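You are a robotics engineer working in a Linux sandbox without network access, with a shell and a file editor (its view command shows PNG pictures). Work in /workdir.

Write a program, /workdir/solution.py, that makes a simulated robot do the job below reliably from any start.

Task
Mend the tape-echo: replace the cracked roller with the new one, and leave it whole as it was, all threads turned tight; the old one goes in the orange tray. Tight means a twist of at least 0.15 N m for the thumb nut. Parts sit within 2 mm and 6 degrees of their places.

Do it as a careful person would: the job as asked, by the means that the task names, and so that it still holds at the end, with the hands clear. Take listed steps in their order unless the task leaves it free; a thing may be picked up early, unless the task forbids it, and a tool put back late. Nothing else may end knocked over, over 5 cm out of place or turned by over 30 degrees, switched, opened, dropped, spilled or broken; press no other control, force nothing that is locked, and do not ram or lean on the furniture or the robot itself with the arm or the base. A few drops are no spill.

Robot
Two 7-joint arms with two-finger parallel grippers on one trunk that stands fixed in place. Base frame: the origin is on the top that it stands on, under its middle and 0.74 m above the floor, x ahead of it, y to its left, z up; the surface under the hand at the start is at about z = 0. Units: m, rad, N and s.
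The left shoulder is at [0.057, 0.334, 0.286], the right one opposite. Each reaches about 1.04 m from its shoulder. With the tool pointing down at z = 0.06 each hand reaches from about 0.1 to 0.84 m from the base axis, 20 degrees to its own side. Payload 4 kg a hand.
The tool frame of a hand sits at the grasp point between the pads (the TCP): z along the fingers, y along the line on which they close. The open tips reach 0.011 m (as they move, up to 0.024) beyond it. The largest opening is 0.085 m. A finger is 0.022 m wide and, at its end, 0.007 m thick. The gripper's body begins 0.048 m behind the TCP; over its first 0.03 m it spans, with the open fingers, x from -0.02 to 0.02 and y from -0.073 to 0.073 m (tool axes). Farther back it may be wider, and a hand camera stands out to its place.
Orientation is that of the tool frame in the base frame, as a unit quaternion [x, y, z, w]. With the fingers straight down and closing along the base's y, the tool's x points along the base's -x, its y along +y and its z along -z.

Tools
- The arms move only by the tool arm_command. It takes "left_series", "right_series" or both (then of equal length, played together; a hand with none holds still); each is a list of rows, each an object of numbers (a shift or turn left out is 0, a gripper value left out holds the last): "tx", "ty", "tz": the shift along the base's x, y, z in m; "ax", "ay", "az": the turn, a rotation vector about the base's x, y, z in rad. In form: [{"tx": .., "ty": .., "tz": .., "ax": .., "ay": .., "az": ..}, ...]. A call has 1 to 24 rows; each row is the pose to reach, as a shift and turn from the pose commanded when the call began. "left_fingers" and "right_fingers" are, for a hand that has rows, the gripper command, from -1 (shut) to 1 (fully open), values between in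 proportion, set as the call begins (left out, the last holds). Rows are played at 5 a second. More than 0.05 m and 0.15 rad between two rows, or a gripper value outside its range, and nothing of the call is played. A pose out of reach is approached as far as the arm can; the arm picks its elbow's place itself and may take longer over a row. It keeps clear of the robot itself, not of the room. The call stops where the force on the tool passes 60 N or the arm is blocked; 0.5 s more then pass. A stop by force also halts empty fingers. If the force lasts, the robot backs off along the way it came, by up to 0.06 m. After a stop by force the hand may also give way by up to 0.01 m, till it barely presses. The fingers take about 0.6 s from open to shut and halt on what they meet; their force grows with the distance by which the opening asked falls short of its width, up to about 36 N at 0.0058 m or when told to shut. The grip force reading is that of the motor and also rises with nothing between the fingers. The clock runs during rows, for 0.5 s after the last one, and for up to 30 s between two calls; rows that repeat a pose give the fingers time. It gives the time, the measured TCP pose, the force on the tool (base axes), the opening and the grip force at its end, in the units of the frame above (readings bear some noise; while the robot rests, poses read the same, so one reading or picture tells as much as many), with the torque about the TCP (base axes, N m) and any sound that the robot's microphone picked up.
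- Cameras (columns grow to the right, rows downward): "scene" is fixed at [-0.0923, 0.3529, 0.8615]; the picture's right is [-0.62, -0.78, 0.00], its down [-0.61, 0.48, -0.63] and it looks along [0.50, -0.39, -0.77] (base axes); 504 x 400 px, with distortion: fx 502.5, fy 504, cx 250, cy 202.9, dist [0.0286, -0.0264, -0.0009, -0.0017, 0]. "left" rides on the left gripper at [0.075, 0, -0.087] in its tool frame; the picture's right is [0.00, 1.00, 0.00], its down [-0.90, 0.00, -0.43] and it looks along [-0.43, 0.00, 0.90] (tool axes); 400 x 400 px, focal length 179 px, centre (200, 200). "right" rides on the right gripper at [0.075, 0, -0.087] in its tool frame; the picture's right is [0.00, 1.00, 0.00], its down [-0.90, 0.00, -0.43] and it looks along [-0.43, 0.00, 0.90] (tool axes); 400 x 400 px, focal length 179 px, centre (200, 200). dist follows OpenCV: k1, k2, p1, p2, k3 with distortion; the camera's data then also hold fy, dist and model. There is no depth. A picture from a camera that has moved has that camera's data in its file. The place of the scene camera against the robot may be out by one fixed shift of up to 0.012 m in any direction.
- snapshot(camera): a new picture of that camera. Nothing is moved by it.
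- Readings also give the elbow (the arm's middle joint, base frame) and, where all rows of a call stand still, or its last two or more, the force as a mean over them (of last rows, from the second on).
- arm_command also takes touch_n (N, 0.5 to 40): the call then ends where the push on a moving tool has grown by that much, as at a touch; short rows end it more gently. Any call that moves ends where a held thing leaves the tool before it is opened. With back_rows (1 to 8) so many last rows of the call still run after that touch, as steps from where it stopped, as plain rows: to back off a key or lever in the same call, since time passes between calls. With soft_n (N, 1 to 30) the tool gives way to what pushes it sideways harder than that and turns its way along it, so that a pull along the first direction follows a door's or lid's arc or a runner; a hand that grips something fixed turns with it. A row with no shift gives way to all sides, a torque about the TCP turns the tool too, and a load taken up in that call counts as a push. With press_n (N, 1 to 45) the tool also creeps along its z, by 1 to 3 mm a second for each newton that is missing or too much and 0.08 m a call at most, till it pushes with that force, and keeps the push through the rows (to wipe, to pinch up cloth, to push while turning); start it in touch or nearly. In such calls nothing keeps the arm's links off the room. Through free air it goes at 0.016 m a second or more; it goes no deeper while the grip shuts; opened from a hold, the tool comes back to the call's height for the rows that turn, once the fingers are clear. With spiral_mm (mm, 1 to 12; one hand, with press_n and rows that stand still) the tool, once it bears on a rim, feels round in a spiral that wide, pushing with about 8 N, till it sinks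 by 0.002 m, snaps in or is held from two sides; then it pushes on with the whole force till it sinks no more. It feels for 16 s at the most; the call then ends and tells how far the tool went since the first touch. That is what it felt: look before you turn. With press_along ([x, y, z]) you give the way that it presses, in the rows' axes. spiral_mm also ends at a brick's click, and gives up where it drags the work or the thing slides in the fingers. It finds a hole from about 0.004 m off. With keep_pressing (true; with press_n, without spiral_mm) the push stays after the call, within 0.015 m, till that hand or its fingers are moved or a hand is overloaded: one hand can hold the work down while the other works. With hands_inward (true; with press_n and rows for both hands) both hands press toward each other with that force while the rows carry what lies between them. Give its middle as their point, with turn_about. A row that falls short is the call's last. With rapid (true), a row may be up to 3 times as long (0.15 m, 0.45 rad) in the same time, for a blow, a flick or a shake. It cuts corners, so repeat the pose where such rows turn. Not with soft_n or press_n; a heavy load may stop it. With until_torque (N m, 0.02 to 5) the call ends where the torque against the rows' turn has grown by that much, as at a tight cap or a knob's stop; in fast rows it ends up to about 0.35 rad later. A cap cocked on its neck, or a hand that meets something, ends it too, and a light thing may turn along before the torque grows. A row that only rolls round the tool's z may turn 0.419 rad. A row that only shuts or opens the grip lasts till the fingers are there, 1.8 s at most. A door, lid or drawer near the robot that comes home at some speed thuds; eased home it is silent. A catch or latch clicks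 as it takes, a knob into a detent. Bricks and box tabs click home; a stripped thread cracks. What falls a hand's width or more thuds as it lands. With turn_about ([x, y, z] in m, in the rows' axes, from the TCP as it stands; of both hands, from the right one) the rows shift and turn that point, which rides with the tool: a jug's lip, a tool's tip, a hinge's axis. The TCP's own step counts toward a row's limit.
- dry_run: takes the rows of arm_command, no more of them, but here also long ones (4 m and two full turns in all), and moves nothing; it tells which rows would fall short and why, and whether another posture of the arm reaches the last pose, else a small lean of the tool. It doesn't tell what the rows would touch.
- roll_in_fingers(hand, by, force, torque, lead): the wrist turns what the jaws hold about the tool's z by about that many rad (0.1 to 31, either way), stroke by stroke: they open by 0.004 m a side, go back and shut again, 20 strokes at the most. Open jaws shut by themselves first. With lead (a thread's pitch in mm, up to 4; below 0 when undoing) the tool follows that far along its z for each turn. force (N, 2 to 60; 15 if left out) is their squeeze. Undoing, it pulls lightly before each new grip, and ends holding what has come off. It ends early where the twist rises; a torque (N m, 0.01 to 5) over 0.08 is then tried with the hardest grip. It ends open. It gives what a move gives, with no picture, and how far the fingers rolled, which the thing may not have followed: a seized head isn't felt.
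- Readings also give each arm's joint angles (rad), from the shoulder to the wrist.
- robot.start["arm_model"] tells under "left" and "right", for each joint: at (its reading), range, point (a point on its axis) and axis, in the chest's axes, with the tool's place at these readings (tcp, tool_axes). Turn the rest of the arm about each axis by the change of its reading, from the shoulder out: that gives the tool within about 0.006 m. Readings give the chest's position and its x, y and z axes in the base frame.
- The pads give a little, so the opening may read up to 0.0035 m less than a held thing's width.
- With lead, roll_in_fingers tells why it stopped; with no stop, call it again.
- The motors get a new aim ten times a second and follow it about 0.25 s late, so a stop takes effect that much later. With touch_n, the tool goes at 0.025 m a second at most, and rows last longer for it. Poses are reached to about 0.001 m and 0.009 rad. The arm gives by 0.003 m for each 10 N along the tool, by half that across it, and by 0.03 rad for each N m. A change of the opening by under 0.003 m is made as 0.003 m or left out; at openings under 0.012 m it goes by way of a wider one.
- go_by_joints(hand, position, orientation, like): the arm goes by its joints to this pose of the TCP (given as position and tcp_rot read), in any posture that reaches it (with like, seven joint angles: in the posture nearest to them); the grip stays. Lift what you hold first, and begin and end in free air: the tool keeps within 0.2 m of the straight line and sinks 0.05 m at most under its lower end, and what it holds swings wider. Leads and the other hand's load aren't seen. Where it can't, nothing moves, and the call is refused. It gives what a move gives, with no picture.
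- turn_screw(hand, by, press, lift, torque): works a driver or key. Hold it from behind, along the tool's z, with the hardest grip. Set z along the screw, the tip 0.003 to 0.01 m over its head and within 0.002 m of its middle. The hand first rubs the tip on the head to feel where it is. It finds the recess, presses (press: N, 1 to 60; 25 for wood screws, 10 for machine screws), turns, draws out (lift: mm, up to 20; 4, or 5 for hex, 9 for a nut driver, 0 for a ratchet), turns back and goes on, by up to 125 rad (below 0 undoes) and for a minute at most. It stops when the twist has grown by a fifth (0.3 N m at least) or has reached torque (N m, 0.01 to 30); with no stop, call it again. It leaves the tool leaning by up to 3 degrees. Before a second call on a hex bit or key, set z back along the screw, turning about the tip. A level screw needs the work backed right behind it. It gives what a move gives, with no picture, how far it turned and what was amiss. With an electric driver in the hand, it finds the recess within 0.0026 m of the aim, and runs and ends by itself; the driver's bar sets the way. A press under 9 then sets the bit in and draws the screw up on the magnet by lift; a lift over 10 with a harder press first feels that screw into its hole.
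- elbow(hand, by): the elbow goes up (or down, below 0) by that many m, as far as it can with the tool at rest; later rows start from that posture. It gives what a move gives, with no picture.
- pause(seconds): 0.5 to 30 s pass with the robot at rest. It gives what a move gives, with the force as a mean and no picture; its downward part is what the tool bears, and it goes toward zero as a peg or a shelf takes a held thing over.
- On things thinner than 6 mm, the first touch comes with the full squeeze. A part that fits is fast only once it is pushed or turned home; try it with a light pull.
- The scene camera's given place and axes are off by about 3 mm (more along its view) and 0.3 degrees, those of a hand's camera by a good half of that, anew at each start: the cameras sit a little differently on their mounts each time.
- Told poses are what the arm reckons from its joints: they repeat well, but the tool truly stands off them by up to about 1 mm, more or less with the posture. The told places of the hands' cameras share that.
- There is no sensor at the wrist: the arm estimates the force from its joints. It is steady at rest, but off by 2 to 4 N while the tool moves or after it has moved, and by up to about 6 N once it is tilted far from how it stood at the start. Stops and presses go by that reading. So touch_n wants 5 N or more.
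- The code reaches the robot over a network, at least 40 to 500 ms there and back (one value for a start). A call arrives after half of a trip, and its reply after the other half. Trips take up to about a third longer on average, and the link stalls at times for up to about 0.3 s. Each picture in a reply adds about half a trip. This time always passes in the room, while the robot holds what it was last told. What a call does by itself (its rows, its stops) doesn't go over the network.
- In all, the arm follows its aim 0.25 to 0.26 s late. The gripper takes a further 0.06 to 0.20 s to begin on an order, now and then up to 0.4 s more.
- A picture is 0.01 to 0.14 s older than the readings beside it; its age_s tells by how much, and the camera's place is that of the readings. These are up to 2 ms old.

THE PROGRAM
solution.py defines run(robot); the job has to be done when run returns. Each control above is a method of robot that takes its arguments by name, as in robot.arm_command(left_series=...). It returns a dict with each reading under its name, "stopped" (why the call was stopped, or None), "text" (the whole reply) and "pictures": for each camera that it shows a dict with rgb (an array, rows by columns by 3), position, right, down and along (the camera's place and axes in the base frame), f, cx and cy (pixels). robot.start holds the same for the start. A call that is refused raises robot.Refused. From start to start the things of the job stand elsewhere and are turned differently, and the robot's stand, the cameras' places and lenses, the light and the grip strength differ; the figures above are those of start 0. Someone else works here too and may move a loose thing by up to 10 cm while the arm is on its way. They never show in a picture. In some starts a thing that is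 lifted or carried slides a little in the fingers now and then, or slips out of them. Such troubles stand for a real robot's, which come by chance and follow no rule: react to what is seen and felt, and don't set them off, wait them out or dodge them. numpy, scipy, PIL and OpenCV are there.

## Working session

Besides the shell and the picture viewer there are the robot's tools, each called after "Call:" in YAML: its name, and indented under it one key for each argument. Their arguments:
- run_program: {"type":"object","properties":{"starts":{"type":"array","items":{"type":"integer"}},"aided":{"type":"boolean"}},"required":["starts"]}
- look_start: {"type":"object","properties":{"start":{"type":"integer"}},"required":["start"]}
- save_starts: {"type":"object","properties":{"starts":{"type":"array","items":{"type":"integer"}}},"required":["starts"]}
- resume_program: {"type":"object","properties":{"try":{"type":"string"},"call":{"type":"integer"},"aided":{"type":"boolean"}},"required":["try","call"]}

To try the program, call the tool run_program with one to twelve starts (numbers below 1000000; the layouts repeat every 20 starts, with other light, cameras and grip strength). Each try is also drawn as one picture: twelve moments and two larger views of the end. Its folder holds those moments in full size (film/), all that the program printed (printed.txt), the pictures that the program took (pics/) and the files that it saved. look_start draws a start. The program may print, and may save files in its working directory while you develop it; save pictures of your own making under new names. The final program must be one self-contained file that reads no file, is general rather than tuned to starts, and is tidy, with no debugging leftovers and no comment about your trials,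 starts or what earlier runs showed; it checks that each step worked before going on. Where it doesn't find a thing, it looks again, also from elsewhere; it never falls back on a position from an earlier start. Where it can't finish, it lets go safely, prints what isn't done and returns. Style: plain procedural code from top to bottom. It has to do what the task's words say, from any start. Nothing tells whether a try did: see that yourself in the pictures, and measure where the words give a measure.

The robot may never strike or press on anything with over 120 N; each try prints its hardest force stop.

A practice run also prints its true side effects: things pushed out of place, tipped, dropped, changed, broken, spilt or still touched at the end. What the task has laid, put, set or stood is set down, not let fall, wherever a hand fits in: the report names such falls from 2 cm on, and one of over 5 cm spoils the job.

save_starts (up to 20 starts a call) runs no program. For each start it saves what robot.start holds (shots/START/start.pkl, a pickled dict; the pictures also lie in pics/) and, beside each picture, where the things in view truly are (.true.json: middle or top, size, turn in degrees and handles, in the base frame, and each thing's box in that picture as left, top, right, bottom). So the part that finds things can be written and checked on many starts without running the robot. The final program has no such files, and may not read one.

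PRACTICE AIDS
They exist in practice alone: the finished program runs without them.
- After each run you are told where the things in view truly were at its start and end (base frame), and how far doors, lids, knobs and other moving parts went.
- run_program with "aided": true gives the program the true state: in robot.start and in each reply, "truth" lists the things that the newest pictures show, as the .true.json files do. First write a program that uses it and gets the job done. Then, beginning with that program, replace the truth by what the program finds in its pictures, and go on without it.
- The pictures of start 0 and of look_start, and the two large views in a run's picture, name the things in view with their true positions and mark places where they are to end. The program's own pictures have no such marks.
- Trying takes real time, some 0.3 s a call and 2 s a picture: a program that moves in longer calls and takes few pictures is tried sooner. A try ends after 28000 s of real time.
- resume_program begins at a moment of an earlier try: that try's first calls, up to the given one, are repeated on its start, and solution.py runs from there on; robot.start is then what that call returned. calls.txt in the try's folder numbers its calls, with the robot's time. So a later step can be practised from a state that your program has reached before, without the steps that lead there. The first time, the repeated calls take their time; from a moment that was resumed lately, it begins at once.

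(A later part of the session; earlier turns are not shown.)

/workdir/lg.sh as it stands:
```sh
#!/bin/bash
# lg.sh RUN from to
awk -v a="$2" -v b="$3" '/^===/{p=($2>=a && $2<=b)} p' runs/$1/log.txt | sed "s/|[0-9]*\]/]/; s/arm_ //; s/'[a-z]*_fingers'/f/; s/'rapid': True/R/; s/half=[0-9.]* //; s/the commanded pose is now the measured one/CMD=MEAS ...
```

Call:
run_program:
  starts: [100,101,102,103,104,105,106,107,108,109,110,111]

```text
start 100: the program ran to its end; ended at 634 s after 315 calls; force stops 0; side effects: none; picture: runs/018_start100/film.png
truly, at the start (base frame, m): new roller middle [0.368, 0.181, 0.015], turned -14.0 degrees; head cover middle [0.263, 0.02, 0.079], turned -90.0 degrees; thumb nut middle [0.263, 0.102, 0.105], turned -90.0 degrees; thumb nut middle [0.263, -0.062, 0.105], turned -90.0 degrees; orange tray top [0.37, -0.205, 0.013], turned -90.0 degrees; echo blend knob middle [0.334, -0.05, 0.067], turned to 0.0 degrees (shut -135.0, open 135.0); echo repeats knob middle [0.334, 0.09, 0.067], turned to 0.0 degrees (shut -135.0, open 135.0); echo speed knob middle [0.334, 0.02, 0.067], turned to 0.0 degrees (shut -135.0, open 135.0); leaflet middle [0.554, -0.048, 0.133], turned -88.0 degrees; tape echo middle [0.275, 0.02, 0.06], turned -90.0 degrees; scrap tray middle [0.37, -0.205, 0.021], turned -90.0 degrees; green parts board middle [0.285, 0.02, 0.005], turned -90.0 degrees
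truly, at the end (base frame, m): head cover middle [0.261, 0.019, 0.079], turned -90.0 degrees; thumb nut middle [0.261, 0.102, 0.105], turned -29.0 degrees; thumb nut middle [0.263, -0.062, 0.105], turned -39.0 degrees; cracked roller middle [0.372, -0.205, 0.019], turned -63.0 degrees; orange tray top [0.371, -0.205, 0.013], turned -90.0 degrees; echo blend knob middle [0.333, -0.049, 0.067], turned to 0.0 degrees (shut -135.0, open 135.0); echo speed knob middle [0.333, 0.021, 0.067], turned to 0.0 degrees (shut -135.0, open 135.0); tape echo middle [0.274, 0.02, 0.06], turned -90.0 degrees; echo repeats knob middle [0.332, 0.091, 0.067], turned to 0.0 degrees (shut -135.0, open 135.0); green parts board middle [0.285, 0.02, 0.005], turned -90.0 degrees; scrap tray middle [0.371, -0.205, 0.021], turned -90.0 degrees; leaflet middle [0.554, -0.048, 0.133], turned -88.0 degrees
truly, parts that move: echo blend knob turns from -135 (shut) to 135 (open) degrees: 0 at the start, 0 to 0 on the way, 0 at the end; echo repeats knob turns from -135 (shut) to 135 (open) degrees: 0 at the start, 0 to 0 on the way, 0 at the end; echo speed knob turns from -135 (shut) to 135 (open) degrees: 0 at the start, 0 to 0 on the way, 0 at the end
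The echo is mended.
calls 315 clock 634.1

start 101: the program ran to its end; ended at 756 s after 314 calls; force stops 0; side effects: none; picture: runs/018_start101/film.png
truly, at the start (base frame, m): new roller middle [0.404, 0.07, 0.015], turned -63.0 degrees; head cover middle [0.263, -0.03, 0.079], turned -90.0 degrees; thumb nut middle [0.263, 0.052, 0.105], turned -90.0 degrees; thumb nut middle [0.263, -0.112, 0.105], turned -90.0 degrees; orange tray top [0.37, -0.255, 0.013], turned -90.0 degrees; leaflet middle [0.562, -0.04, 0.133], turned -92.0 degrees; echo repeats knob middle [0.334, 0.04, 0.067], turned to 0.0 degrees (shut -135.0, open 135.0); echo speed knob middle [0.334, -0.03, 0.067], turned to 0.0 degrees (shut -135.0, open 135.0); echo blend knob middle [0.334, -0.1, 0.067], turned to 0.0 degrees (shut -135.0, open 135.0); drum tension gauge middle [0.81, 0.16, 0.112], turned -90.0 degrees; scrap tray middle [0.37, -0.255, 0.021], turned -90.0 degrees; tape echo middle [0.275, -0.03, 0.06], turned -90.0 degrees; board wiper middle [0.8, -0.1, 0.075], turned -10.0 degrees; green parts board middle [0.285, -0.03, 0.005], turned -90.0 degrees
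truly, at the end (base frame, m): new roller middle [0.255, -0.076, 0.07], turned -90.0 degrees; head cover middle [0.262, -0.03, 0.079], turned -90.0 degrees; thumb nut middle [0.262, 0.051, 0.105], turned -26.0 degrees; thumb nut middle [0.262, -0.113, 0.105], turned -36.0 degrees; cracked roller middle [0.368, -0.256, 0.019], turned -63.0 degrees; orange tray top [0.37, -0.256, 0.013], turned -90.0 degrees; echo blend knob middle [0.333, -0.101, 0.067], turned to 0.0 degrees (shut -135.0, open 135.0); echo speed knob middle [0.333, -0.031, 0.067], turned to 0.0 degrees (shut -135.0, open 135.0); tape echo middle [0.274, -0.031, 0.06], turned -90.0 degrees; echo repeats knob middle [0.333, 0.039, 0.067], turned to 0.0 degrees (shut -135.0, open 135.0); green parts board middle [0.285, -0.031, 0.005], turned -90.0 degrees; scrap tray middle [0.37, -0.256, 0.021], turned -90.0 degrees; leaflet middle [0.562, -0.04, 0.133], turned -92.0 degrees
truly, parts that move: echo repeats knob turns from -135 (shut) to 135 (open) degrees: 0 at the start, 0 to 0 on the way, 0 at the end; echo speed knob turns from -135 (shut) to 135 (open) degrees: 0 at the start, 0 to 0 on the way, 0 at the end; echo blend knob turns from -135 (shut) to 135 (open) degrees: 0 at the start, 0 to 0 on the way, 0 at the end
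The echo is mended.
calls 314 clock 756.1

start 102: the program ran to its end; ended at 723 s after 315 calls; force stops 0; side effects: none; picture: runs/018_start102/film.png
truly, at the start (base frame, m): new roller middle [0.397, 0.255, 0.015], turned 176.0 degrees; head cover middle [0.263, 0.12, 0.079], turned -90.0 degrees; thumb nut middle [0.263, 0.202, 0.105], turned -90.0 degrees; thumb nut middle [0.263, 0.038, 0.105], turned -90.0 degrees; orange tray top [0.37, -0.105, 0.013], turned -90.0 degrees; echo blend knob middle [0.334, 0.05, 0.067], turned to 0.0 degrees (shut -135.0, open 135.0); echo speed knob middle [0.334, 0.12, 0.067], turned to 0.0 degrees (shut -135.0, open 135.0); scrap tray middle [0.37, -0.105, 0.021], turned -90.0 degrees; drum key middle [0.779, 0.449, 0.066], turned -70.0 degrees; echo repeats knob middle [0.334, 0.19, 0.067], turned to 0.0 degrees (shut -135.0, open 135.0); leaflet middle [0.547, 0.132, 0.133], turned -90.0 degrees; tape echo middle [0.275, 0.12, 0.06], turned -90.0 degrees; drum tension gauge middle [0.81, 0.31, 0.112], turned -90.0 degrees; green parts board middle [0.285, 0.12, 0.005], turned -90.0 degrees
truly, at the end (base frame, m): head cover middle [0.262, 0.119, 0.079], turned -90.0 degrees; thumb nut middle [0.263, 0.202, 0.105], turned -36.0 degrees; thumb nut middle [0.262, 0.038, 0.105], turned -36.0 degrees; cracked roller middle [0.369, -0.104, 0.019], turned -63.0 degrees; orange tray top [0.37, -0.105, 0.013], turned -90.0 degrees; echo blend knob middle [0.333, 0.05, 0.067], turned to 0.0 degrees (shut -135.0, open 135.0); echo speed knob middle [0.334, 0.12, 0.067], turned to 0.0 degrees (shut -135.0, open 135.0); tape echo middle [0.275, 0.12, 0.06], turned -90.0 degrees; echo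 repeats knob middle [0.334, 0.19, 0.067], turned to 0.0 degrees (shut -135.0, open 135.0); green parts board middle [0.285, 0.12, 0.005], turned -90.0 degrees; scrap tray middle [0.37, -0.105, 0.021], turned -90.0 degrees; leaflet middle [0.547, 0.132, 0.133], turned -90.0 degrees
truly, parts that move: echo blend knob turns from -135 (shut) to 135 (open) degrees: 0 at the start, 0 to 0 on the way, 0 at the end; echo speed knob turns from -135 (shut) to 135 (open) degrees: 0 at the start, 0 to 0 on the way, 0 at the end; echo repeats knob turns from -135 (shut) to 135 (open) degrees: 0 at the start, 0 to 0 on the way, 0 at the end
The echo is mended.
calls 315 clock 722.6

start 103: the program ran to its end; ended at 719 s after 314 calls; force stops 0; side effects: none; picture: runs/018_start103/film.png
truly, at the start (base frame, m): new roller middle [0.344, 0.244, 0.015], turned -5.0 degrees; head cover middle [0.263, 0.07, 0.079], turned -90.0 degrees; thumb nut middle [0.263, 0.152, 0.105], turned -90.0 degrees; thumb nut middle [0.263, -0.012, 0.105], turned -90.0 degrees; orange tray top [0.37, -0.155, 0.013], turned -90.0 degrees; echo blend knob middle [0.334, 0.0, 0.067], turned to 0.0 degrees (shut -135.0, open 135.0); echo speed knob middle [0.334, 0.07, 0.067], turned to 0.0 degrees (shut -135.0, open 135.0); echo repeats knob middle [0.334, 0.14, 0.067], turned to 0.0 degrees (shut -135.0, open 135.0); scrap tray middle [0.37, -0.155, 0.021], turned -90.0 degrees; leaflet middle [0.56, 0.044, 0.133], turned -88.0 degrees; tape echo middle [0.275, 0.07, 0.06], turned -90.0 degrees; drum key middle [0.779, 0.399, 0.066], turned -70.0 degrees; drum tension gauge middle [0.81, 0.26, 0.112], turned -90.0 degrees; green parts board middle [0.285,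 0.07, 0.005], turned -90.0 degrees
truly, at the end (base frame, m): head cover middle [0.262, 0.069, 0.079], turned -90.0 degrees; thumb nut middle [0.262, 0.152, 0.105], turned -35.0 degrees; thumb nut middle [0.263, -0.012, 0.105], turned -39.0 degrees; cracked roller middle [0.372, -0.154, 0.019], turned -63.0 degrees; orange tray top [0.37, -0.156, 0.013], turned -90.0 degrees; echo blend knob middle [0.334, 0.0, 0.067], turned to 0.0 degrees (shut -135.0, open 135.0); echo speed knob middle [0.333, 0.07, 0.067], turned to 0.0 degrees (shut -135.0, open 135.0); tape echo middle [0.274, 0.07, 0.06], turned -90.0 degrees; echo repeats knob middle [0.333, 0.14, 0.067], turned to 0.0 degrees (shut -135.0, open 135.0); green parts board middle [0.285, 0.07, 0.005], turned -90.0 degrees; scrap tray middle [0.37, -0.156, 0.021], turned -90.0 degrees; leaflet middle [0.56, 0.044, 0.133], turned -88.0 degrees
truly, parts that move: echo blend knob turns from -135 (shut) to 135 (open) degrees: 0 at the start, 0 to 0 on the way, 0 at the end; echo speed knob turns from -135 (shut) to 135 (open) degrees: 0 at the start, 0 to 0 on the way, 0 at the end; echo repeats knob turns from -135 (shut) to 135 (open) degrees: 0 at the start, 0 to 0 on the way, 0 at the end
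The echo is mended.
calls 314 clock 719.1

start 104: the program ran to its end; ended at 865 s after 393 calls; force stops 0; side effects: none; picture: runs/018_start104/film.png
truly, at the start (base frame, m): new roller middle [0.462, 0.171, 0.015], turned 36.0 degrees; head cover middle [0.313, 0.07, 0.079], turned -90.0 degrees; thumb nut middle [0.313, 0.152, 0.105], turned -90.0 degrees; thumb nut middle [0.313, -0.012, 0.105], turned -90.0 degrees; orange tray top [0.42, -0.155, 0.013], turned -90.0 degrees; echo blend knob middle [0.384, 0.0, 0.067], turned to 0.0 degrees (shut -135.0, open 135.0); scrap tray middle [0.42, -0.155, 0.021], turned -90.0 degrees; echo repeats knob middle [0.384, 0.14, 0.067], turned to 0.0 degrees (shut -135.0, open 135.0); echo speed knob middle [0.384, 0.07, 0.067], turned to 0.0 degrees (shut -135.0, open 135.0); leaflet middle [0.597, 0.04, 0.133], turned -89.0 degrees; tape echo middle [0.325, 0.07, 0.06], turned -90.0 degrees; green parts board middle [0.335, 0.07, 0.005], turned -90.0 degrees
truly, at the end (base frame, m): head cover middle [0.312, 0.069, 0.079], turned -90.0 degrees; thumb nut middle [0.312, 0.152, 0.105], turned -30.0 degrees; thumb nut middle [0.313, -0.012, 0.105], turned -39.0 degrees; cracked roller middle [0.42, -0.155, 0.019], turned -63.0 degrees; orange tray top [0.42, -0.156, 0.013], turned -90.0 degrees; echo blend knob middle [0.384, 0.0, 0.067], turned to -0.0 degrees (shut -135.0, open 135.0); echo speed knob middle [0.383, 0.07, 0.067], turned to -0.0 degrees (shut -135.0, open 135.0); tape echo middle [0.324, 0.07, 0.06], turned -90.0 degrees; echo repeats knob middle [0.383, 0.14, 0.067], turned to -0.0 degrees (shut -135.0, open 135.0); green parts board middle [0.335, 0.07,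 0.005], turned -90.0 degrees; scrap tray middle [0.42, -0.156, 0.021], turned -90.0 degrees; leaflet middle [0.597, 0.04, 0.133], turned -89.0 degrees
truly, parts that move: echo blend knob turns from -135 (shut) to 135 (open) degrees: 0 at the start, 0 to 0 on the way, -0 at the end; echo repeats knob turns from -135 (shut) to 135 (open) degrees: 0 at the start, 0 to 0 on the way, -0 at the end; echo speed knob turns from -135 (shut) to 135 (open) degrees: 0 at the start, 0 to 0 on the way, -0 at the end
Mishap: something is in the way under the cover.
Mishap: the cover slipped out of the fingers.
Mishap: the cover slipped out of the fingers.
The echo is mended.
calls 393 clock 864.9

start 105: the program ran to its end; ended at 643 s after 315 calls; force stops 0; side effects: none; picture: runs/018_start105/film.png
truly, at the start (base frame, m): new roller middle [0.396, 0.198, 0.015], turned 121.0 degrees; head cover middle [0.263, 0.02, 0.079], turned -90.0 degrees; thumb nut middle [0.263, 0.102, 0.105], turned -90.0 degrees; thumb nut middle [0.263, -0.062, 0.105], turned -90.0 degrees; orange tray top [0.37, -0.205, 0.013], turned -90.0 degrees; echo blend knob middle [0.334, -0.05, 0.067], turned to 0.0 degrees (shut -135.0, open 135.0); leaflet middle [0.554, 0.01, 0.133], turned -90.0 degrees; echo speed knob middle [0.334, 0.02, 0.067], turned to 0.0 degrees (shut -135.0, open 135.0); scrap tray middle [0.37, -0.205, 0.021], turned -90.0 degrees; echo repeats knob middle [0.334, 0.09, 0.067], turned to 0.0 degrees (shut -135.0, open 135.0); tape echo middle [0.275, 0.02, 0.06], turned -90.0 degrees; green parts board middle [0.285, 0.02, 0.005], turned -90.0 degrees; drum key middle [0.779, 0.349, 0.066], turned -70.0 degrees; drum tension gauge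 middle [0.81, 0.21, 0.112], turned -90.0 degrees
truly, at the end (base frame, m): head cover middle [0.262, 0.019, 0.079], turned -90.0 degrees; thumb nut middle [0.262, 0.102, 0.105], turned -28.0 degrees; thumb nut middle [0.262, -0.062, 0.105], turned -36.0 degrees; cracked roller middle [0.371, -0.206, 0.019], turned -63.0 degrees; orange tray top [0.37, -0.206, 0.013], turned -90.0 degrees; echo blend knob middle [0.333, -0.05, 0.067], turned to -0.0 degrees (shut -135.0, open 135.0); echo speed knob middle [0.333, 0.02, 0.067], turned to -0.0 degrees (shut -135.0, open 135.0); tape echo middle [0.274, 0.02, 0.06], turned -90.0 degrees; green parts board middle [0.285, 0.02, 0.005], turned -90.0 degrees; scrap tray middle [0.37, -0.206, 0.021], turned -90.0 degrees; leaflet middle [0.554, 0.01, 0.133], turned -90.0 degrees
truly, parts that move: echo blend knob turns from -135 (shut) to 135 (open) degrees: 0 at the start, 0 to 0 on the way, -0 at the end; echo speed knob turns from -135 (shut) to 135 (open) degrees: 0 at the start, 0 to 0 on the way, -0 at the end; echo repeats knob turns from -135 (shut) to 135 (open) degrees: 0 at the start, 0 to 0 on the way, -0 at the end
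The echo is mended.
calls 315 clock 642.8

start 106: the program ran to its end; ended at 691 s after 318 calls; force stops 0; side effects: none; picture: runs/018_start106/film.png
truly, at the start (base frame, m): new roller middle [0.449, 0.188, 0.015], turned 109.0 degrees; head cover middle [0.313, 0.07, 0.079], turned -90.0 degrees; thumb nut middle [0.313, 0.152, 0.105], turned -90.0 degrees; thumb nut middle [0.313, -0.012, 0.105], turned -90.0 degrees; orange tray top [0.42, -0.155, 0.013], turned -90.0 degrees; echo blend knob middle [0.384, 0.0, 0.067], turned to 0.0 degrees (shut -135.0, open 135.0); leaflet middle [0.603, 0.031, 0.133], turned -87.0 degrees; echo speed knob middle [0.384, 0.07, 0.067], turned to 0.0 degrees (shut -135.0, open 135.0); echo repeats knob middle [0.384, 0.14, 0.067], turned to 0.0 degrees (shut -135.0, open 135.0); scrap tray middle [0.42, -0.155, 0.021], turned -90.0 degrees; tape echo middle [0.325, 0.07, 0.06], turned -90.0 degrees; green parts board middle [0.335, 0.07, 0.005], turned -90.0 degrees; drum key middle [0.829, 0.399, 0.066], turned -70.0 degrees
truly, at the end (base frame, m): head cover middle [0.312, 0.069, 0.079], turned -90.0 degrees; thumb nut middle [0.312, -0.012, 0.105], turned -52.0 degrees; cracked roller middle [0.421, -0.154, 0.019], turned -65.0 degrees; orange tray top [0.42, -0.155, 0.013], turned -90.0 degrees; echo blend knob middle [0.383, 0.0, 0.067], turned to -0.0 degrees (shut -135.0, open 135.0); echo speed knob middle [0.383, 0.07, 0.067], turned to -0.0 degrees (shut -135.0, open 135.0); tape echo middle [0.324, 0.07, 0.06], turned -90.0 degrees; green parts board middle [0.335, 0.07, 0.005], turned -90.0 degrees; scrap tray middle [0.42, -0.155, 0.021], turned -90.0 degrees; leaflet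 middle [0.603, 0.031, 0.133], turned -87.0 degrees
truly, parts that move: echo blend knob turns from -135 (shut) to 135 (open) degrees: 0 at the start, 0 to 0 on the way, -0 at the end; echo speed knob turns from -135 (shut) to 135 (open) degrees: 0 at the start, 0 to 0 on the way, -0 at the end; echo repeats knob turns from -135 (shut) to 135 (open) degrees: 0 at the start, 0 to 0 on the way, -0 at the end
The echo is mended.
calls 318 clock 690.6

start 107: the program ran to its end; ended at 734 s after 318 calls; force stops 0; side effects: none; picture: runs/018_start107/film.png
truly, at the start (base frame, m): new roller middle [0.442, 0.121, 0.015], turned -23.0 degrees; head cover middle [0.313, 0.07, 0.079], turned -90.0 degrees; thumb nut middle [0.313, 0.152, 0.105], turned -90.0 degrees; thumb nut middle [0.313, -0.012, 0.105], turned -90.0 degrees; orange tray top [0.42, -0.155, 0.013], turned -90.0 degrees; echo repeats knob middle [0.384, 0.14, 0.067], turned to 0.0 degrees (shut -135.0, open 135.0); echo blend knob middle [0.384, 0.0, 0.067], turned to 0.0 degrees (shut -135.0, open 135.0); echo speed knob middle [0.384, 0.07, 0.067], turned to 0.0 degrees (shut -135.0, open 135.0); tape echo middle [0.325, 0.07, 0.06], turned -90.0 degrees; scrap tray middle [0.42, -0.155, 0.021], turned -90.0 degrees; leaflet middle [0.606, 0.029, 0.133], turned -88.0 degrees; green parts board middle [0.335, 0.07, 0.005], turned -90.0 degrees; drum key middle [0.829, 0.399, 0.066], turned -70.0 degrees; drum tension gauge middle [0.86, 0.26, 0.112], turned -90.0 degrees
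truly, at the end (base frame, m): head cover middle [0.314, 0.068, 0.079], turned -90.0 degrees; thumb nut middle [0.312, 0.151, 0.105], turned -17.0 degrees; thumb nut middle [0.313, -0.013, 0.105], turned -43.0 degrees; cracked roller middle [0.421, -0.156, 0.019], turned -63.0 degrees; orange tray top [0.42, -0.156, 0.013], turned -90.0 degrees; echo blend knob middle [0.384, -0.001, 0.067], turned to 0.0 degrees (shut -135.0, open 135.0); echo speed knob middle [0.384, 0.069, 0.067], turned to 0.0 degrees (shut -135.0, open 135.0); tape echo middle [0.325, 0.069, 0.06], turned -90.0 degrees; echo repeats knob middle [0.383, 0.139, 0.067], turned to 0.0 degrees (shut -135.0, open 135.0); green parts board middle [0.335, 0.069, 0.005], turned -90.0 degrees; scrap tray middle [0.42, -0.156, 0.021], turned -90.0 degrees; leaflet middle [0.606, 0.029, 0.133], turned -88.0 degrees
truly, parts that move: echo repeats knob turns from -135 (shut) to 135 (open) degrees: 0 at the start, 0 to 0 on the way, 0 at the end; echo blend knob turns from -135 (shut) to 135 (open) degrees: 0 at the start, 0 to 0 on the way, 0 at the end; echo speed knob turns from -135 (shut) to 135 (open) degrees: 0 at the start, 0 to 0 on the way, 0 at the end
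The echo is mended.
calls 318 clock 733.7

start 108: the program ran to its end; ended at 692 s after 318 calls; force stops 0; side effects: none; picture: runs/018_start108/film.png
truly, at the start (base frame, m): new roller middle [0.414, 0.06, 0.015], turned -91.0 degrees; head cover middle [0.263, -0.08, 0.079], turned -90.0 degrees; thumb nut middle [0.263, 0.002, 0.105], turned -90.0 degrees; thumb nut middle [0.263, -0.162, 0.105], turned -90.0 degrees; orange tray top [0.37, -0.305, 0.013], turned -90.0 degrees; leaflet middle [0.553, -0.104, 0.133], turned -88.0 degrees; scrap tray middle [0.37, -0.305, 0.021], turned -90.0 degrees; echo blend knob middle [0.334, -0.15, 0.067], turned to 0.0 degrees (shut -135.0, open 135.0); echo repeats knob middle [0.334, -0.01, 0.067], turned to 0.0 degrees (shut -135.0, open 135.0); drum tension gauge middle [0.81, 0.11, 0.112], turned -90.0 degrees; echo speed knob middle [0.334, -0.08, 0.067], turned to 0.0 degrees (shut -135.0, open 135.0); tape echo middle [0.275, -0.08, 0.06], turned -90.0 degrees; green parts board middle [0.285, -0.08, 0.005], turned -90.0 degrees
truly, at the end (base frame, m): new roller middle [0.255, -0.126, 0.07], turned -118.0 degrees; head cover middle [0.263, -0.08, 0.079], turned -90.0 degrees; thumb nut middle [0.262, 0.002, 0.105], turned -35.0 degrees; thumb nut middle [0.263, -0.162, 0.105], turned -36.0 degrees; cracked roller middle [0.371, -0.304, 0.019], turned -63.0 degrees; orange tray top [0.37, -0.305, 0.013], turned -90.0 degrees; echo blend knob middle [0.334, -0.15, 0.067], turned to 0.0 degrees (shut -135.0, open 135.0); echo speed knob middle [0.334, -0.08, 0.067], turned to 0.0 degrees (shut -135.0, open 135.0); tape echo middle [0.275, -0.08, 0.06], turned -90.0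 degrees; echo repeats knob middle [0.333, -0.01, 0.067], turned to 0.0 degrees (shut -135.0, open 135.0); green parts board middle [0.285, -0.08, 0.005], turned -90.0 degrees; scrap tray middle [0.37, -0.305, 0.021], turned -90.0 degrees; leaflet middle [0.553, -0.104, 0.133], turned -88.0 degrees
truly, parts that move: echo blend knob turns from -135 (shut) to 135 (open) degrees: 0 at the start, 0 to 0 on the way, 0 at the end; echo repeats knob turns from -135 (shut) to 135 (open) degrees: 0 at the start, 0 to 0 on the way, 0 at the end; echo speed knob turns from -135 (shut) to 135 (open) degrees: 0 at the start, 0 to 0 on the way, 0 at the end
The echo is mended.
calls 318 clock 691.8

start 109: the program ran to its end; ended at 693 s after 314 calls; force stops 0; side effects: none; picture: runs/018_start109/film.png
truly, at the start (base frame, m): new roller middle [0.389, 0.229, 0.015], turned 12.0 degrees; head cover middle [0.263, 0.02, 0.079], turned -90.0 degrees; thumb nut middle [0.263, 0.102, 0.105], turned -90.0 degrees; thumb nut middle [0.263, -0.062, 0.105], turned -90.0 degrees; orange tray top [0.37, -0.205, 0.013], turned -90.0 degrees; echo blend knob middle [0.334, -0.05, 0.067], turned to 0.0 degrees (shut -135.0, open 135.0); echo repeats knob middle [0.334, 0.09, 0.067], turned to 0.0 degrees (shut -135.0, open 135.0); echo speed knob middle [0.334, 0.02, 0.067], turned to 0.0 degrees (shut -135.0, open 135.0); leaflet middle [0.545, 0.055, 0.133], turned -90.0 degrees; scrap tray middle [0.37, -0.205, 0.021], turned -90.0 degrees; tape echo middle [0.275, 0.02, 0.06], turned -90.0 degrees; green parts board middle [0.285, 0.02, 0.005], turned -90.0 degrees
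truly, at the end (base frame, m): head cover middle [0.263, 0.019, 0.079], turned -90.0 degrees; thumb nut middle [0.262, 0.102, 0.105], turned -40.0 degrees; thumb nut middle [0.262, -0.062, 0.105], turned -33.0 degrees; cracked roller middle [0.37, -0.206, 0.019], turned -77.0 degrees; echo blend knob middle [0.333, -0.05, 0.067], turned to -0.0 degrees (shut -135.0, open 135.0); echo speed knob middle [0.333, 0.02, 0.067], turned to -0.0 degrees (shut -135.0, open 135.0); tape echo middle [0.274, 0.02, 0.06], turned -90.0 degrees; echo repeats knob middle [0.333, 0.09, 0.067], turned to -0.0 degrees (shut -135.0, open 135.0); green parts board middle [0.285, 0.02, 0.005], turned -90.0 degrees; scrap tray middle [0.37, -0.206, 0.021], turned -90.0 degrees; leaflet middle [0.545, 0.055, 0.133], turned -90.0 degrees
truly, parts that move: echo blend knob turns from -135 (shut) to 135 (open) degrees: 0 at the start, 0 to 0 on the way, -0 at the end; echo repeats knob turns from -135 (shut) to 135 (open) degrees: 0 at the start, 0 to 0 on the way, -0 at the end; echo speed knob turns from -135 (shut) to 135 (open) degrees: 0 at the start, 0 to 0 on the way, -0 at the end
The echo is mended.
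calls 314 clock 692.9

start 110: the program ran to its end; ended at 679 s after 314 calls; force stops 0; side effects: none; picture: runs/018_start110/film.png
truly, at the start (base frame, m): new roller middle [0.447, 0.125, 0.015], turned 146.0 degrees; head cover middle [0.313, 0.07, 0.079], turned -90.0 degrees; thumb nut middle [0.313, 0.152, 0.105], turned -90.0 degrees; thumb nut middle [0.313, -0.012, 0.105], turned -90.0 degrees; orange tray top [0.42, -0.155, 0.013], turned -90.0 degrees; echo repeats knob middle [0.384, 0.14, 0.067], turned to 0.0 degrees (shut -135.0, open 135.0); echo blend knob middle [0.384, 0.0, 0.067], turned to 0.0 degrees (shut -135.0, open 135.0); scrap tray middle [0.42, -0.155, 0.021], turned -90.0 degrees; echo speed knob middle [0.384, 0.07, 0.067], turned to 0.0 degrees (shut -135.0, open 135.0); leaflet middle [0.615, 0.036, 0.133], turned -91.0 degrees; tape echo middle [0.325, 0.07, 0.06], turned -90.0 degrees; green parts board middle [0.335, 0.07, 0.005], turned -90.0 degrees
truly, at the end (base frame, m): head cover middle [0.312, 0.069, 0.079], turned -90.0 degrees; thumb nut middle [0.312, 0.151, 0.105], turned -39.0 degrees; thumb nut middle [0.312, -0.013, 0.105], turned -44.0 degrees; cracked roller middle [0.42, -0.156, 0.019], turned -63.0 degrees; orange tray top [0.42, -0.156, 0.013], turned -90.0 degrees; echo blend knob middle [0.383, -0.001, 0.067], turned to 0.0 degrees (shut -135.0, open 135.0); echo speed knob middle [0.383, 0.069, 0.067], turned to 0.0 degrees (shut -135.0, open 135.0); tape echo middle [0.324, 0.069, 0.06], turned -90.0 degrees; echo repeats knob middle [0.383, 0.139, 0.067], turned to 0.0 degrees (shut -135.0, open 135.0); green parts board middle [0.335, 0.069, 0.005], turned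 -90.0 degrees; scrap tray middle [0.42, -0.156, 0.021], turned -90.0 degrees; leaflet middle [0.615, 0.036, 0.133], turned -91.0 degrees
truly, parts that move: echo repeats knob turns from -135 (shut) to 135 (open) degrees: 0 at the start, 0 to 0 on the way, 0 at the end; echo blend knob turns from -135 (shut) to 135 (open) degrees: 0 at the start, 0 to 0 on the way, 0 at the end; echo speed knob turns from -135 (shut) to 135 (open) degrees: 0 at the start, 0 to 0 on the way, 0 at the end
The echo is mended.
calls 314 clock 678.8

start 111: the program ran to its end; ended at 874 s after 406 calls; force stops 0; side effects: none; picture: runs/018_start111/film.png
truly, at the start (base frame, m): new roller middle [0.461, 0.033, 0.015], turned -145.0 degrees; head cover middle [0.313, -0.08, 0.079], turned -90.0 degrees; thumb nut middle [0.313, 0.002, 0.105], turned -90.0 degrees; thumb nut middle [0.313, -0.162, 0.105], turned -90.0 degrees; orange tray top [0.42, -0.305, 0.013], turned -90.0 degrees; echo repeats knob middle [0.384, -0.01, 0.067], turned to 0.0 degrees (shut -135.0, open 135.0); scrap tray middle [0.42, -0.305, 0.021], turned -90.0 degrees; echo blend knob middle [0.384, -0.15, 0.067], turned to 0.0 degrees (shut -135.0, open 135.0); echo speed knob middle [0.384, -0.08, 0.067], turned to 0.0 degrees (shut -135.0, open 135.0); leaflet middle [0.615, -0.038, 0.133], turned -90.0 degrees; tape echo middle [0.325, -0.08, 0.06], turned -90.0 degrees; green parts board middle [0.335, -0.08, 0.005], turned -90.0 degrees
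truly, at the end (base frame, m): new roller middle [0.304, -0.124, 0.07], turned -171.0 degrees; head cover middle [0.311, -0.079, 0.079], turned -90.0 degrees; thumb nut middle [0.31, 0.003, 0.105], turned -90.0 degrees; thumb nut middle [0.311, -0.161, 0.105], turned -30.0 degrees; cracked roller middle [0.419, -0.304, 0.019], turned -64.0 degrees; orange tray top [0.42, -0.305, 0.013], turned -90.0 degrees; echo blend knob middle [0.382, -0.149, 0.067], turned to 0.0 degrees (shut -135.0, open 135.0); echo speed knob middle [0.382, -0.079, 0.067], turned to 0.0 degrees (shut -135.0, open 135.0); tape echo middle [0.323, -0.079, 0.06], turned -90.0 degrees; echo repeats knob middle [0.381, -0.009, 0.067], turned to 0.0 degrees (shut -135.0, open 135.0); green parts board middle [0.335, -0.08, 0.005], turned -90.0 degrees; scrap tray middle [0.42, -0.305, 0.021], turned -90.0 degrees; leaflet middle [0.615, -0.038, 0.133], turned -90.0 degrees; label feeder middle [0.156, 0.59, 0.038], turned -90.0 degrees
truly, parts that move: echo repeats knob turns from -135 (shut) to 135 (open) degrees: 0 at the start, 0 to 0 on the way, 0 at the end; echo blend knob turns from -135 (shut) to 135 (open) degrees: 0 at the start, 0 to 0 on the way, 0 at the end; echo speed knob turns from -135 (shut) to 135 (open) degrees: 0 at the start, 0 to 0 on the way, 0 at the end
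Mishap: the left nut is not right down.
Mishap: the arm did not get there (stopped in row 16 (right hand): the held thing left the tool; the commanded pose is now the measured one).
The echo is mended.
calls 406 clock 873.9
```

```bash
cd /workdir; ./lg.sh 018_start104 6 6 230 | head -70
```

```text
=== 6 take the cover off (after call 79)
80 [247.6] l n1 [0.3118,0.0697,0.1603] y=90.6 l=0.1 F=[-0.7,-2.7,-1.4] g=0.085 ff=0.0 {f: 1.0} 
   SEE s012 cover -> [0.3121,0.0694,0.06,1.5764] [] err=None true=None 0.7s
82 [249.9] l n1 [0.3122,0.0689,0.1602] y=90.2 l=0.1 F=[-0.6,-1.1,-1.1] g=0.085 ff=0.1 {f: 1.0} 
   SEE s013 cover -> [0.3118,0.0695,0.06,1.5764] [] err=None true=None 0.7s
84 [252.8] l n1 [0.3113,0.0696,0.1159] y=90.2 l=0.1 F=[1.3,0.3,0.4] g=0.0741 ff=0.0 {f: 0.74} 
85 [254.7] l n5 [0.3121,0.0694,0.0955] y=90.2 l=0.1 F=[-0.5,-1.2,1.9] g=0.0741 ff=0.1 {'touch_n': 10} 
86 [256.9] l n2 [0.312,0.0696,0.0957] y=90.5 l=0.3 F=[-0.8,0.7,-1.1] g=0.0562 ff=30.0 {f: -1.0} 
87 [258.4] l n3 [0.3116,0.0696,0.1244] y=90.5 l=0.2 F=[-0.1,-0.4,-1.8] g=0.0562 ff=29.8  
88 [259.5] l n1 [0.3115,0.0692,0.1577] y=90.5 l=0.2 F=[1.6,0.1,-3.0] g=0.0562 ff=29.5  
89 [261.8] l n6 [0.3157,-0.1808,0.158] y=90.5 l=0.1 F=[0.3,-0.1,-1.2] g=0.0562 ff=29.7  
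90 [263.2] l n3 [0.3159,-0.1809,0.0628] y=90.5 l=0.2 F=[1.7,-0.7,-0.3] g=0.0562 ff=29.6  
91 [265.2] l n7 [0.3159,-0.1804,0.054] y=90.5 l=0.4 F=[-0.1,-0.8,-0.1] g=0.0562 ff=29.7 {'touch_n': 7} ["stopped in row 5 (left hand): the force on the tool changed by as much as was asked; the commanded pose now lies on the row's
92 [266.6] l n5 [0.3156,-0.1804,0.054] y=90.5 l=0.4 F=[-0.5,-0.3,-1.6] g=0.0562 ff=29.9 {'touch_n': 7} ["stopped in row 3 (left hand): the force on the tool changed by as much as was asked; the commanded pose now lies on the row's
PRINT Mishap: something is in the way under the cover.
93 [268.7] l n6 [0.3157,-0.1799,0.1574] y=90.5 l=0.6 F=[-0.8,-0.8,-3.9] g=0.0562 ff=30.0  
94 [270.4] l n3 [0.2255,-0.181,0.1587] y=90.2 l=0.1 F=[1.0,-1.1,-3.5] g=0.0562 ff=29.2  
95 [271.9] l n3 [0.2252,-0.1818,0.0626] y=90.0 l=0.1 F=[-1.7,-0.7,-2.5] g=0.0562 ff=30.0  
96 [273.6] l n7 [0.2251,-0.1809,0.0539] y=90.0 l=0.1 F=[-1.6,-0.4,1.3] g=0.0562 ff=29.3 {'touch_n': 7} ["stopped in row 4 (left hand): the force on the tool changed by as much as was asked; the commanded pose now lies on the row's
97 [275.4] l n2 [0.2252,-0.1809,0.0538] y=90.0 l=0.1 F=[-1.4,-0.8,0.7] g=0.0745 ff=0.0 {f: 0.74} 
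98 [276.5] l n1 [0.2253,-0.1809,0.0846] y=90.2 l=0.3 F=[0.1,0.5,-2.2] g=0.0745 ff=0.0  
=== 6 take the cover off (after call 98)
99 [278.1] l n1 [0.2255,-0.181,0.1093] y=90.5 l=0.4 F=[0.9,-1.5,-0.3] g=0.085 ff=0.0 {f: 1.0} 
   SEE s014 cover -> [0.2251,-0.1807,0.0082,1.5682,0.021,-0.0078] [] err=None true=None 1.9s
101 [281.7] l n1 [0.2256,-0.181,0.108] y=90.0 l=0.1 F=[0.6,-0.7,0.2] g=0.085 ff=0.0 {f: 1.0} 
   SEE s015 cover -> [0.2249,-0.1809,0.0081,1.5694,0.0196,0.0038] [] err=None true=None 1.9s
103 [285.8] l n1 [0.2244,-0.1811,0.0641] y=90.2 l=1.3 F=[0.6,-1.7,-1.3] g=0.0745 ff=0.1 {f: 0.74} 
104 [287.6] l n5 [0.2253,-0.1806,0.0436] y=90.2 l=1.4 F=[-0.1,-0.8,1.8] g=0.0745 ff=0.1 {'touch_n': 10} 
105 [289.6] l n2 [0.2254,-0.1804,0.0441] y=90.2 l=1.0 F=[-0.4,-0.7,1.9] g=0.0562 ff=29.5 {f: -1.0} 
106 [291.4] l n4 [0.2248,-0.181,0.0741] y=90.2 l=0.3 F=[-0.2,-1.2,-4.7] g=0.0562 ff=29.6  
107 [292.6] l n1 [0.2259,-0.1814,0.0627] y=90.1 l=0.3 F=[-0.2,-0.7,0.2] g=0.0562 ff=29.8  
108 [295.1] l n7 [0.2257,-0.1812,0.0442] y=90.2 l=0.4 F=[-0.6,-1.4,1.2] g=0.0562 ff=30.7 {'touch_n': 7} ["stopped in row 7 (left hand): the force on the tool changed by as much as was asked; the commanded pose now lies on the row'
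109 [296.6] l n2 [0.2256,-0.1811,0.0441] y=90.2 l=0.4 F=[-0.2,-2.1,0.5] g=0.0745 ff=0.0 {f: 0.74} 
110 [297.7] l n1 [0.2256,-0.1804,0.0741] y=90.2 l=0.3 F=[-1.1,-0.8,-1.5] g=0.0745 ff=0.0  
111 [299.3] l n1 [0.2252,-0.1811,0.1092] y=90.2 l=0.3 F=[0.3,-0.2,-0.4] g=0.085 ff=0.1 {f: 1.0} 
   SEE s016 cover -> [0.2256,-0.1817,0.009,1.5715] [] err=None true=None 0.3s
113 [301.3] l n1 [0.2251,-0.1809,0.1091] y=90.2 l=0.4 F=[-0.1,-0.1,-0.5] g=0.085 ff=0.1 {f: 1.0} 
   SEE s017 cover -> [0.2255,-0.1817,0.009,1.5718] [] err=None true=None 0.3s
115 [303.8] l n1 [0.2251,-0.1818,0.0648] y=90.2 l=0.2 F=[1.1,-0.1,-0.7] g=0.0745 ff=0.0 {f: 0.74} 
116 [305.7] l n5 [0.225,-0.1816,0.044] y=90.2 l=0.2 F=[1.2,-0.4,-0.2] g=0.0745 ff=0.0 {'touch_n': 10} 
117 [307.9] l n2 [0.2253,-0.1818,0.0449] y=90.2 l=0.2 F=[1.5,0.2,-0.8] g=0.0562 ff=29.1 {f: -1.0} 
118 [309.4] l n3 [0.2257,-0.1821,0.0725] y=90.2 l=0.3 F=[0.5,-0.6,-2.9] g=0.0562 ff=29.2  
119 [310.6] l n1 [0.2259,-0.1808,0.0632] y=90.2 l=0.3 F=[0.1,-1.0,-2.1] g=0.0562 ff=29.4  
120 [312.9] l n7 [0.2254,-0.1812,0.0448] y=90.2 l=0.2 F=[0.4,-2.0,0.1] g=0.0562 ff=29.5 {'touch_n': 7} ["stopped in row 7 (left hand): the force on the tool changed by as much as was asked; the commanded pose now lies on the row's
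121 [314.4] l n2 [0.2249,-0.1814,0.0445] y=90.5 l=0.2 F=[0.4,-1.1,-0.5] g=0.0745 ff=0.0 {f: 0.74} 
122 [315.6] l n1 [0.2257,-0.181,0.0751] y=90.5 l=0.2 F=[-0.8,0.0,0.2] g=0.0745 ff=0.1  
```

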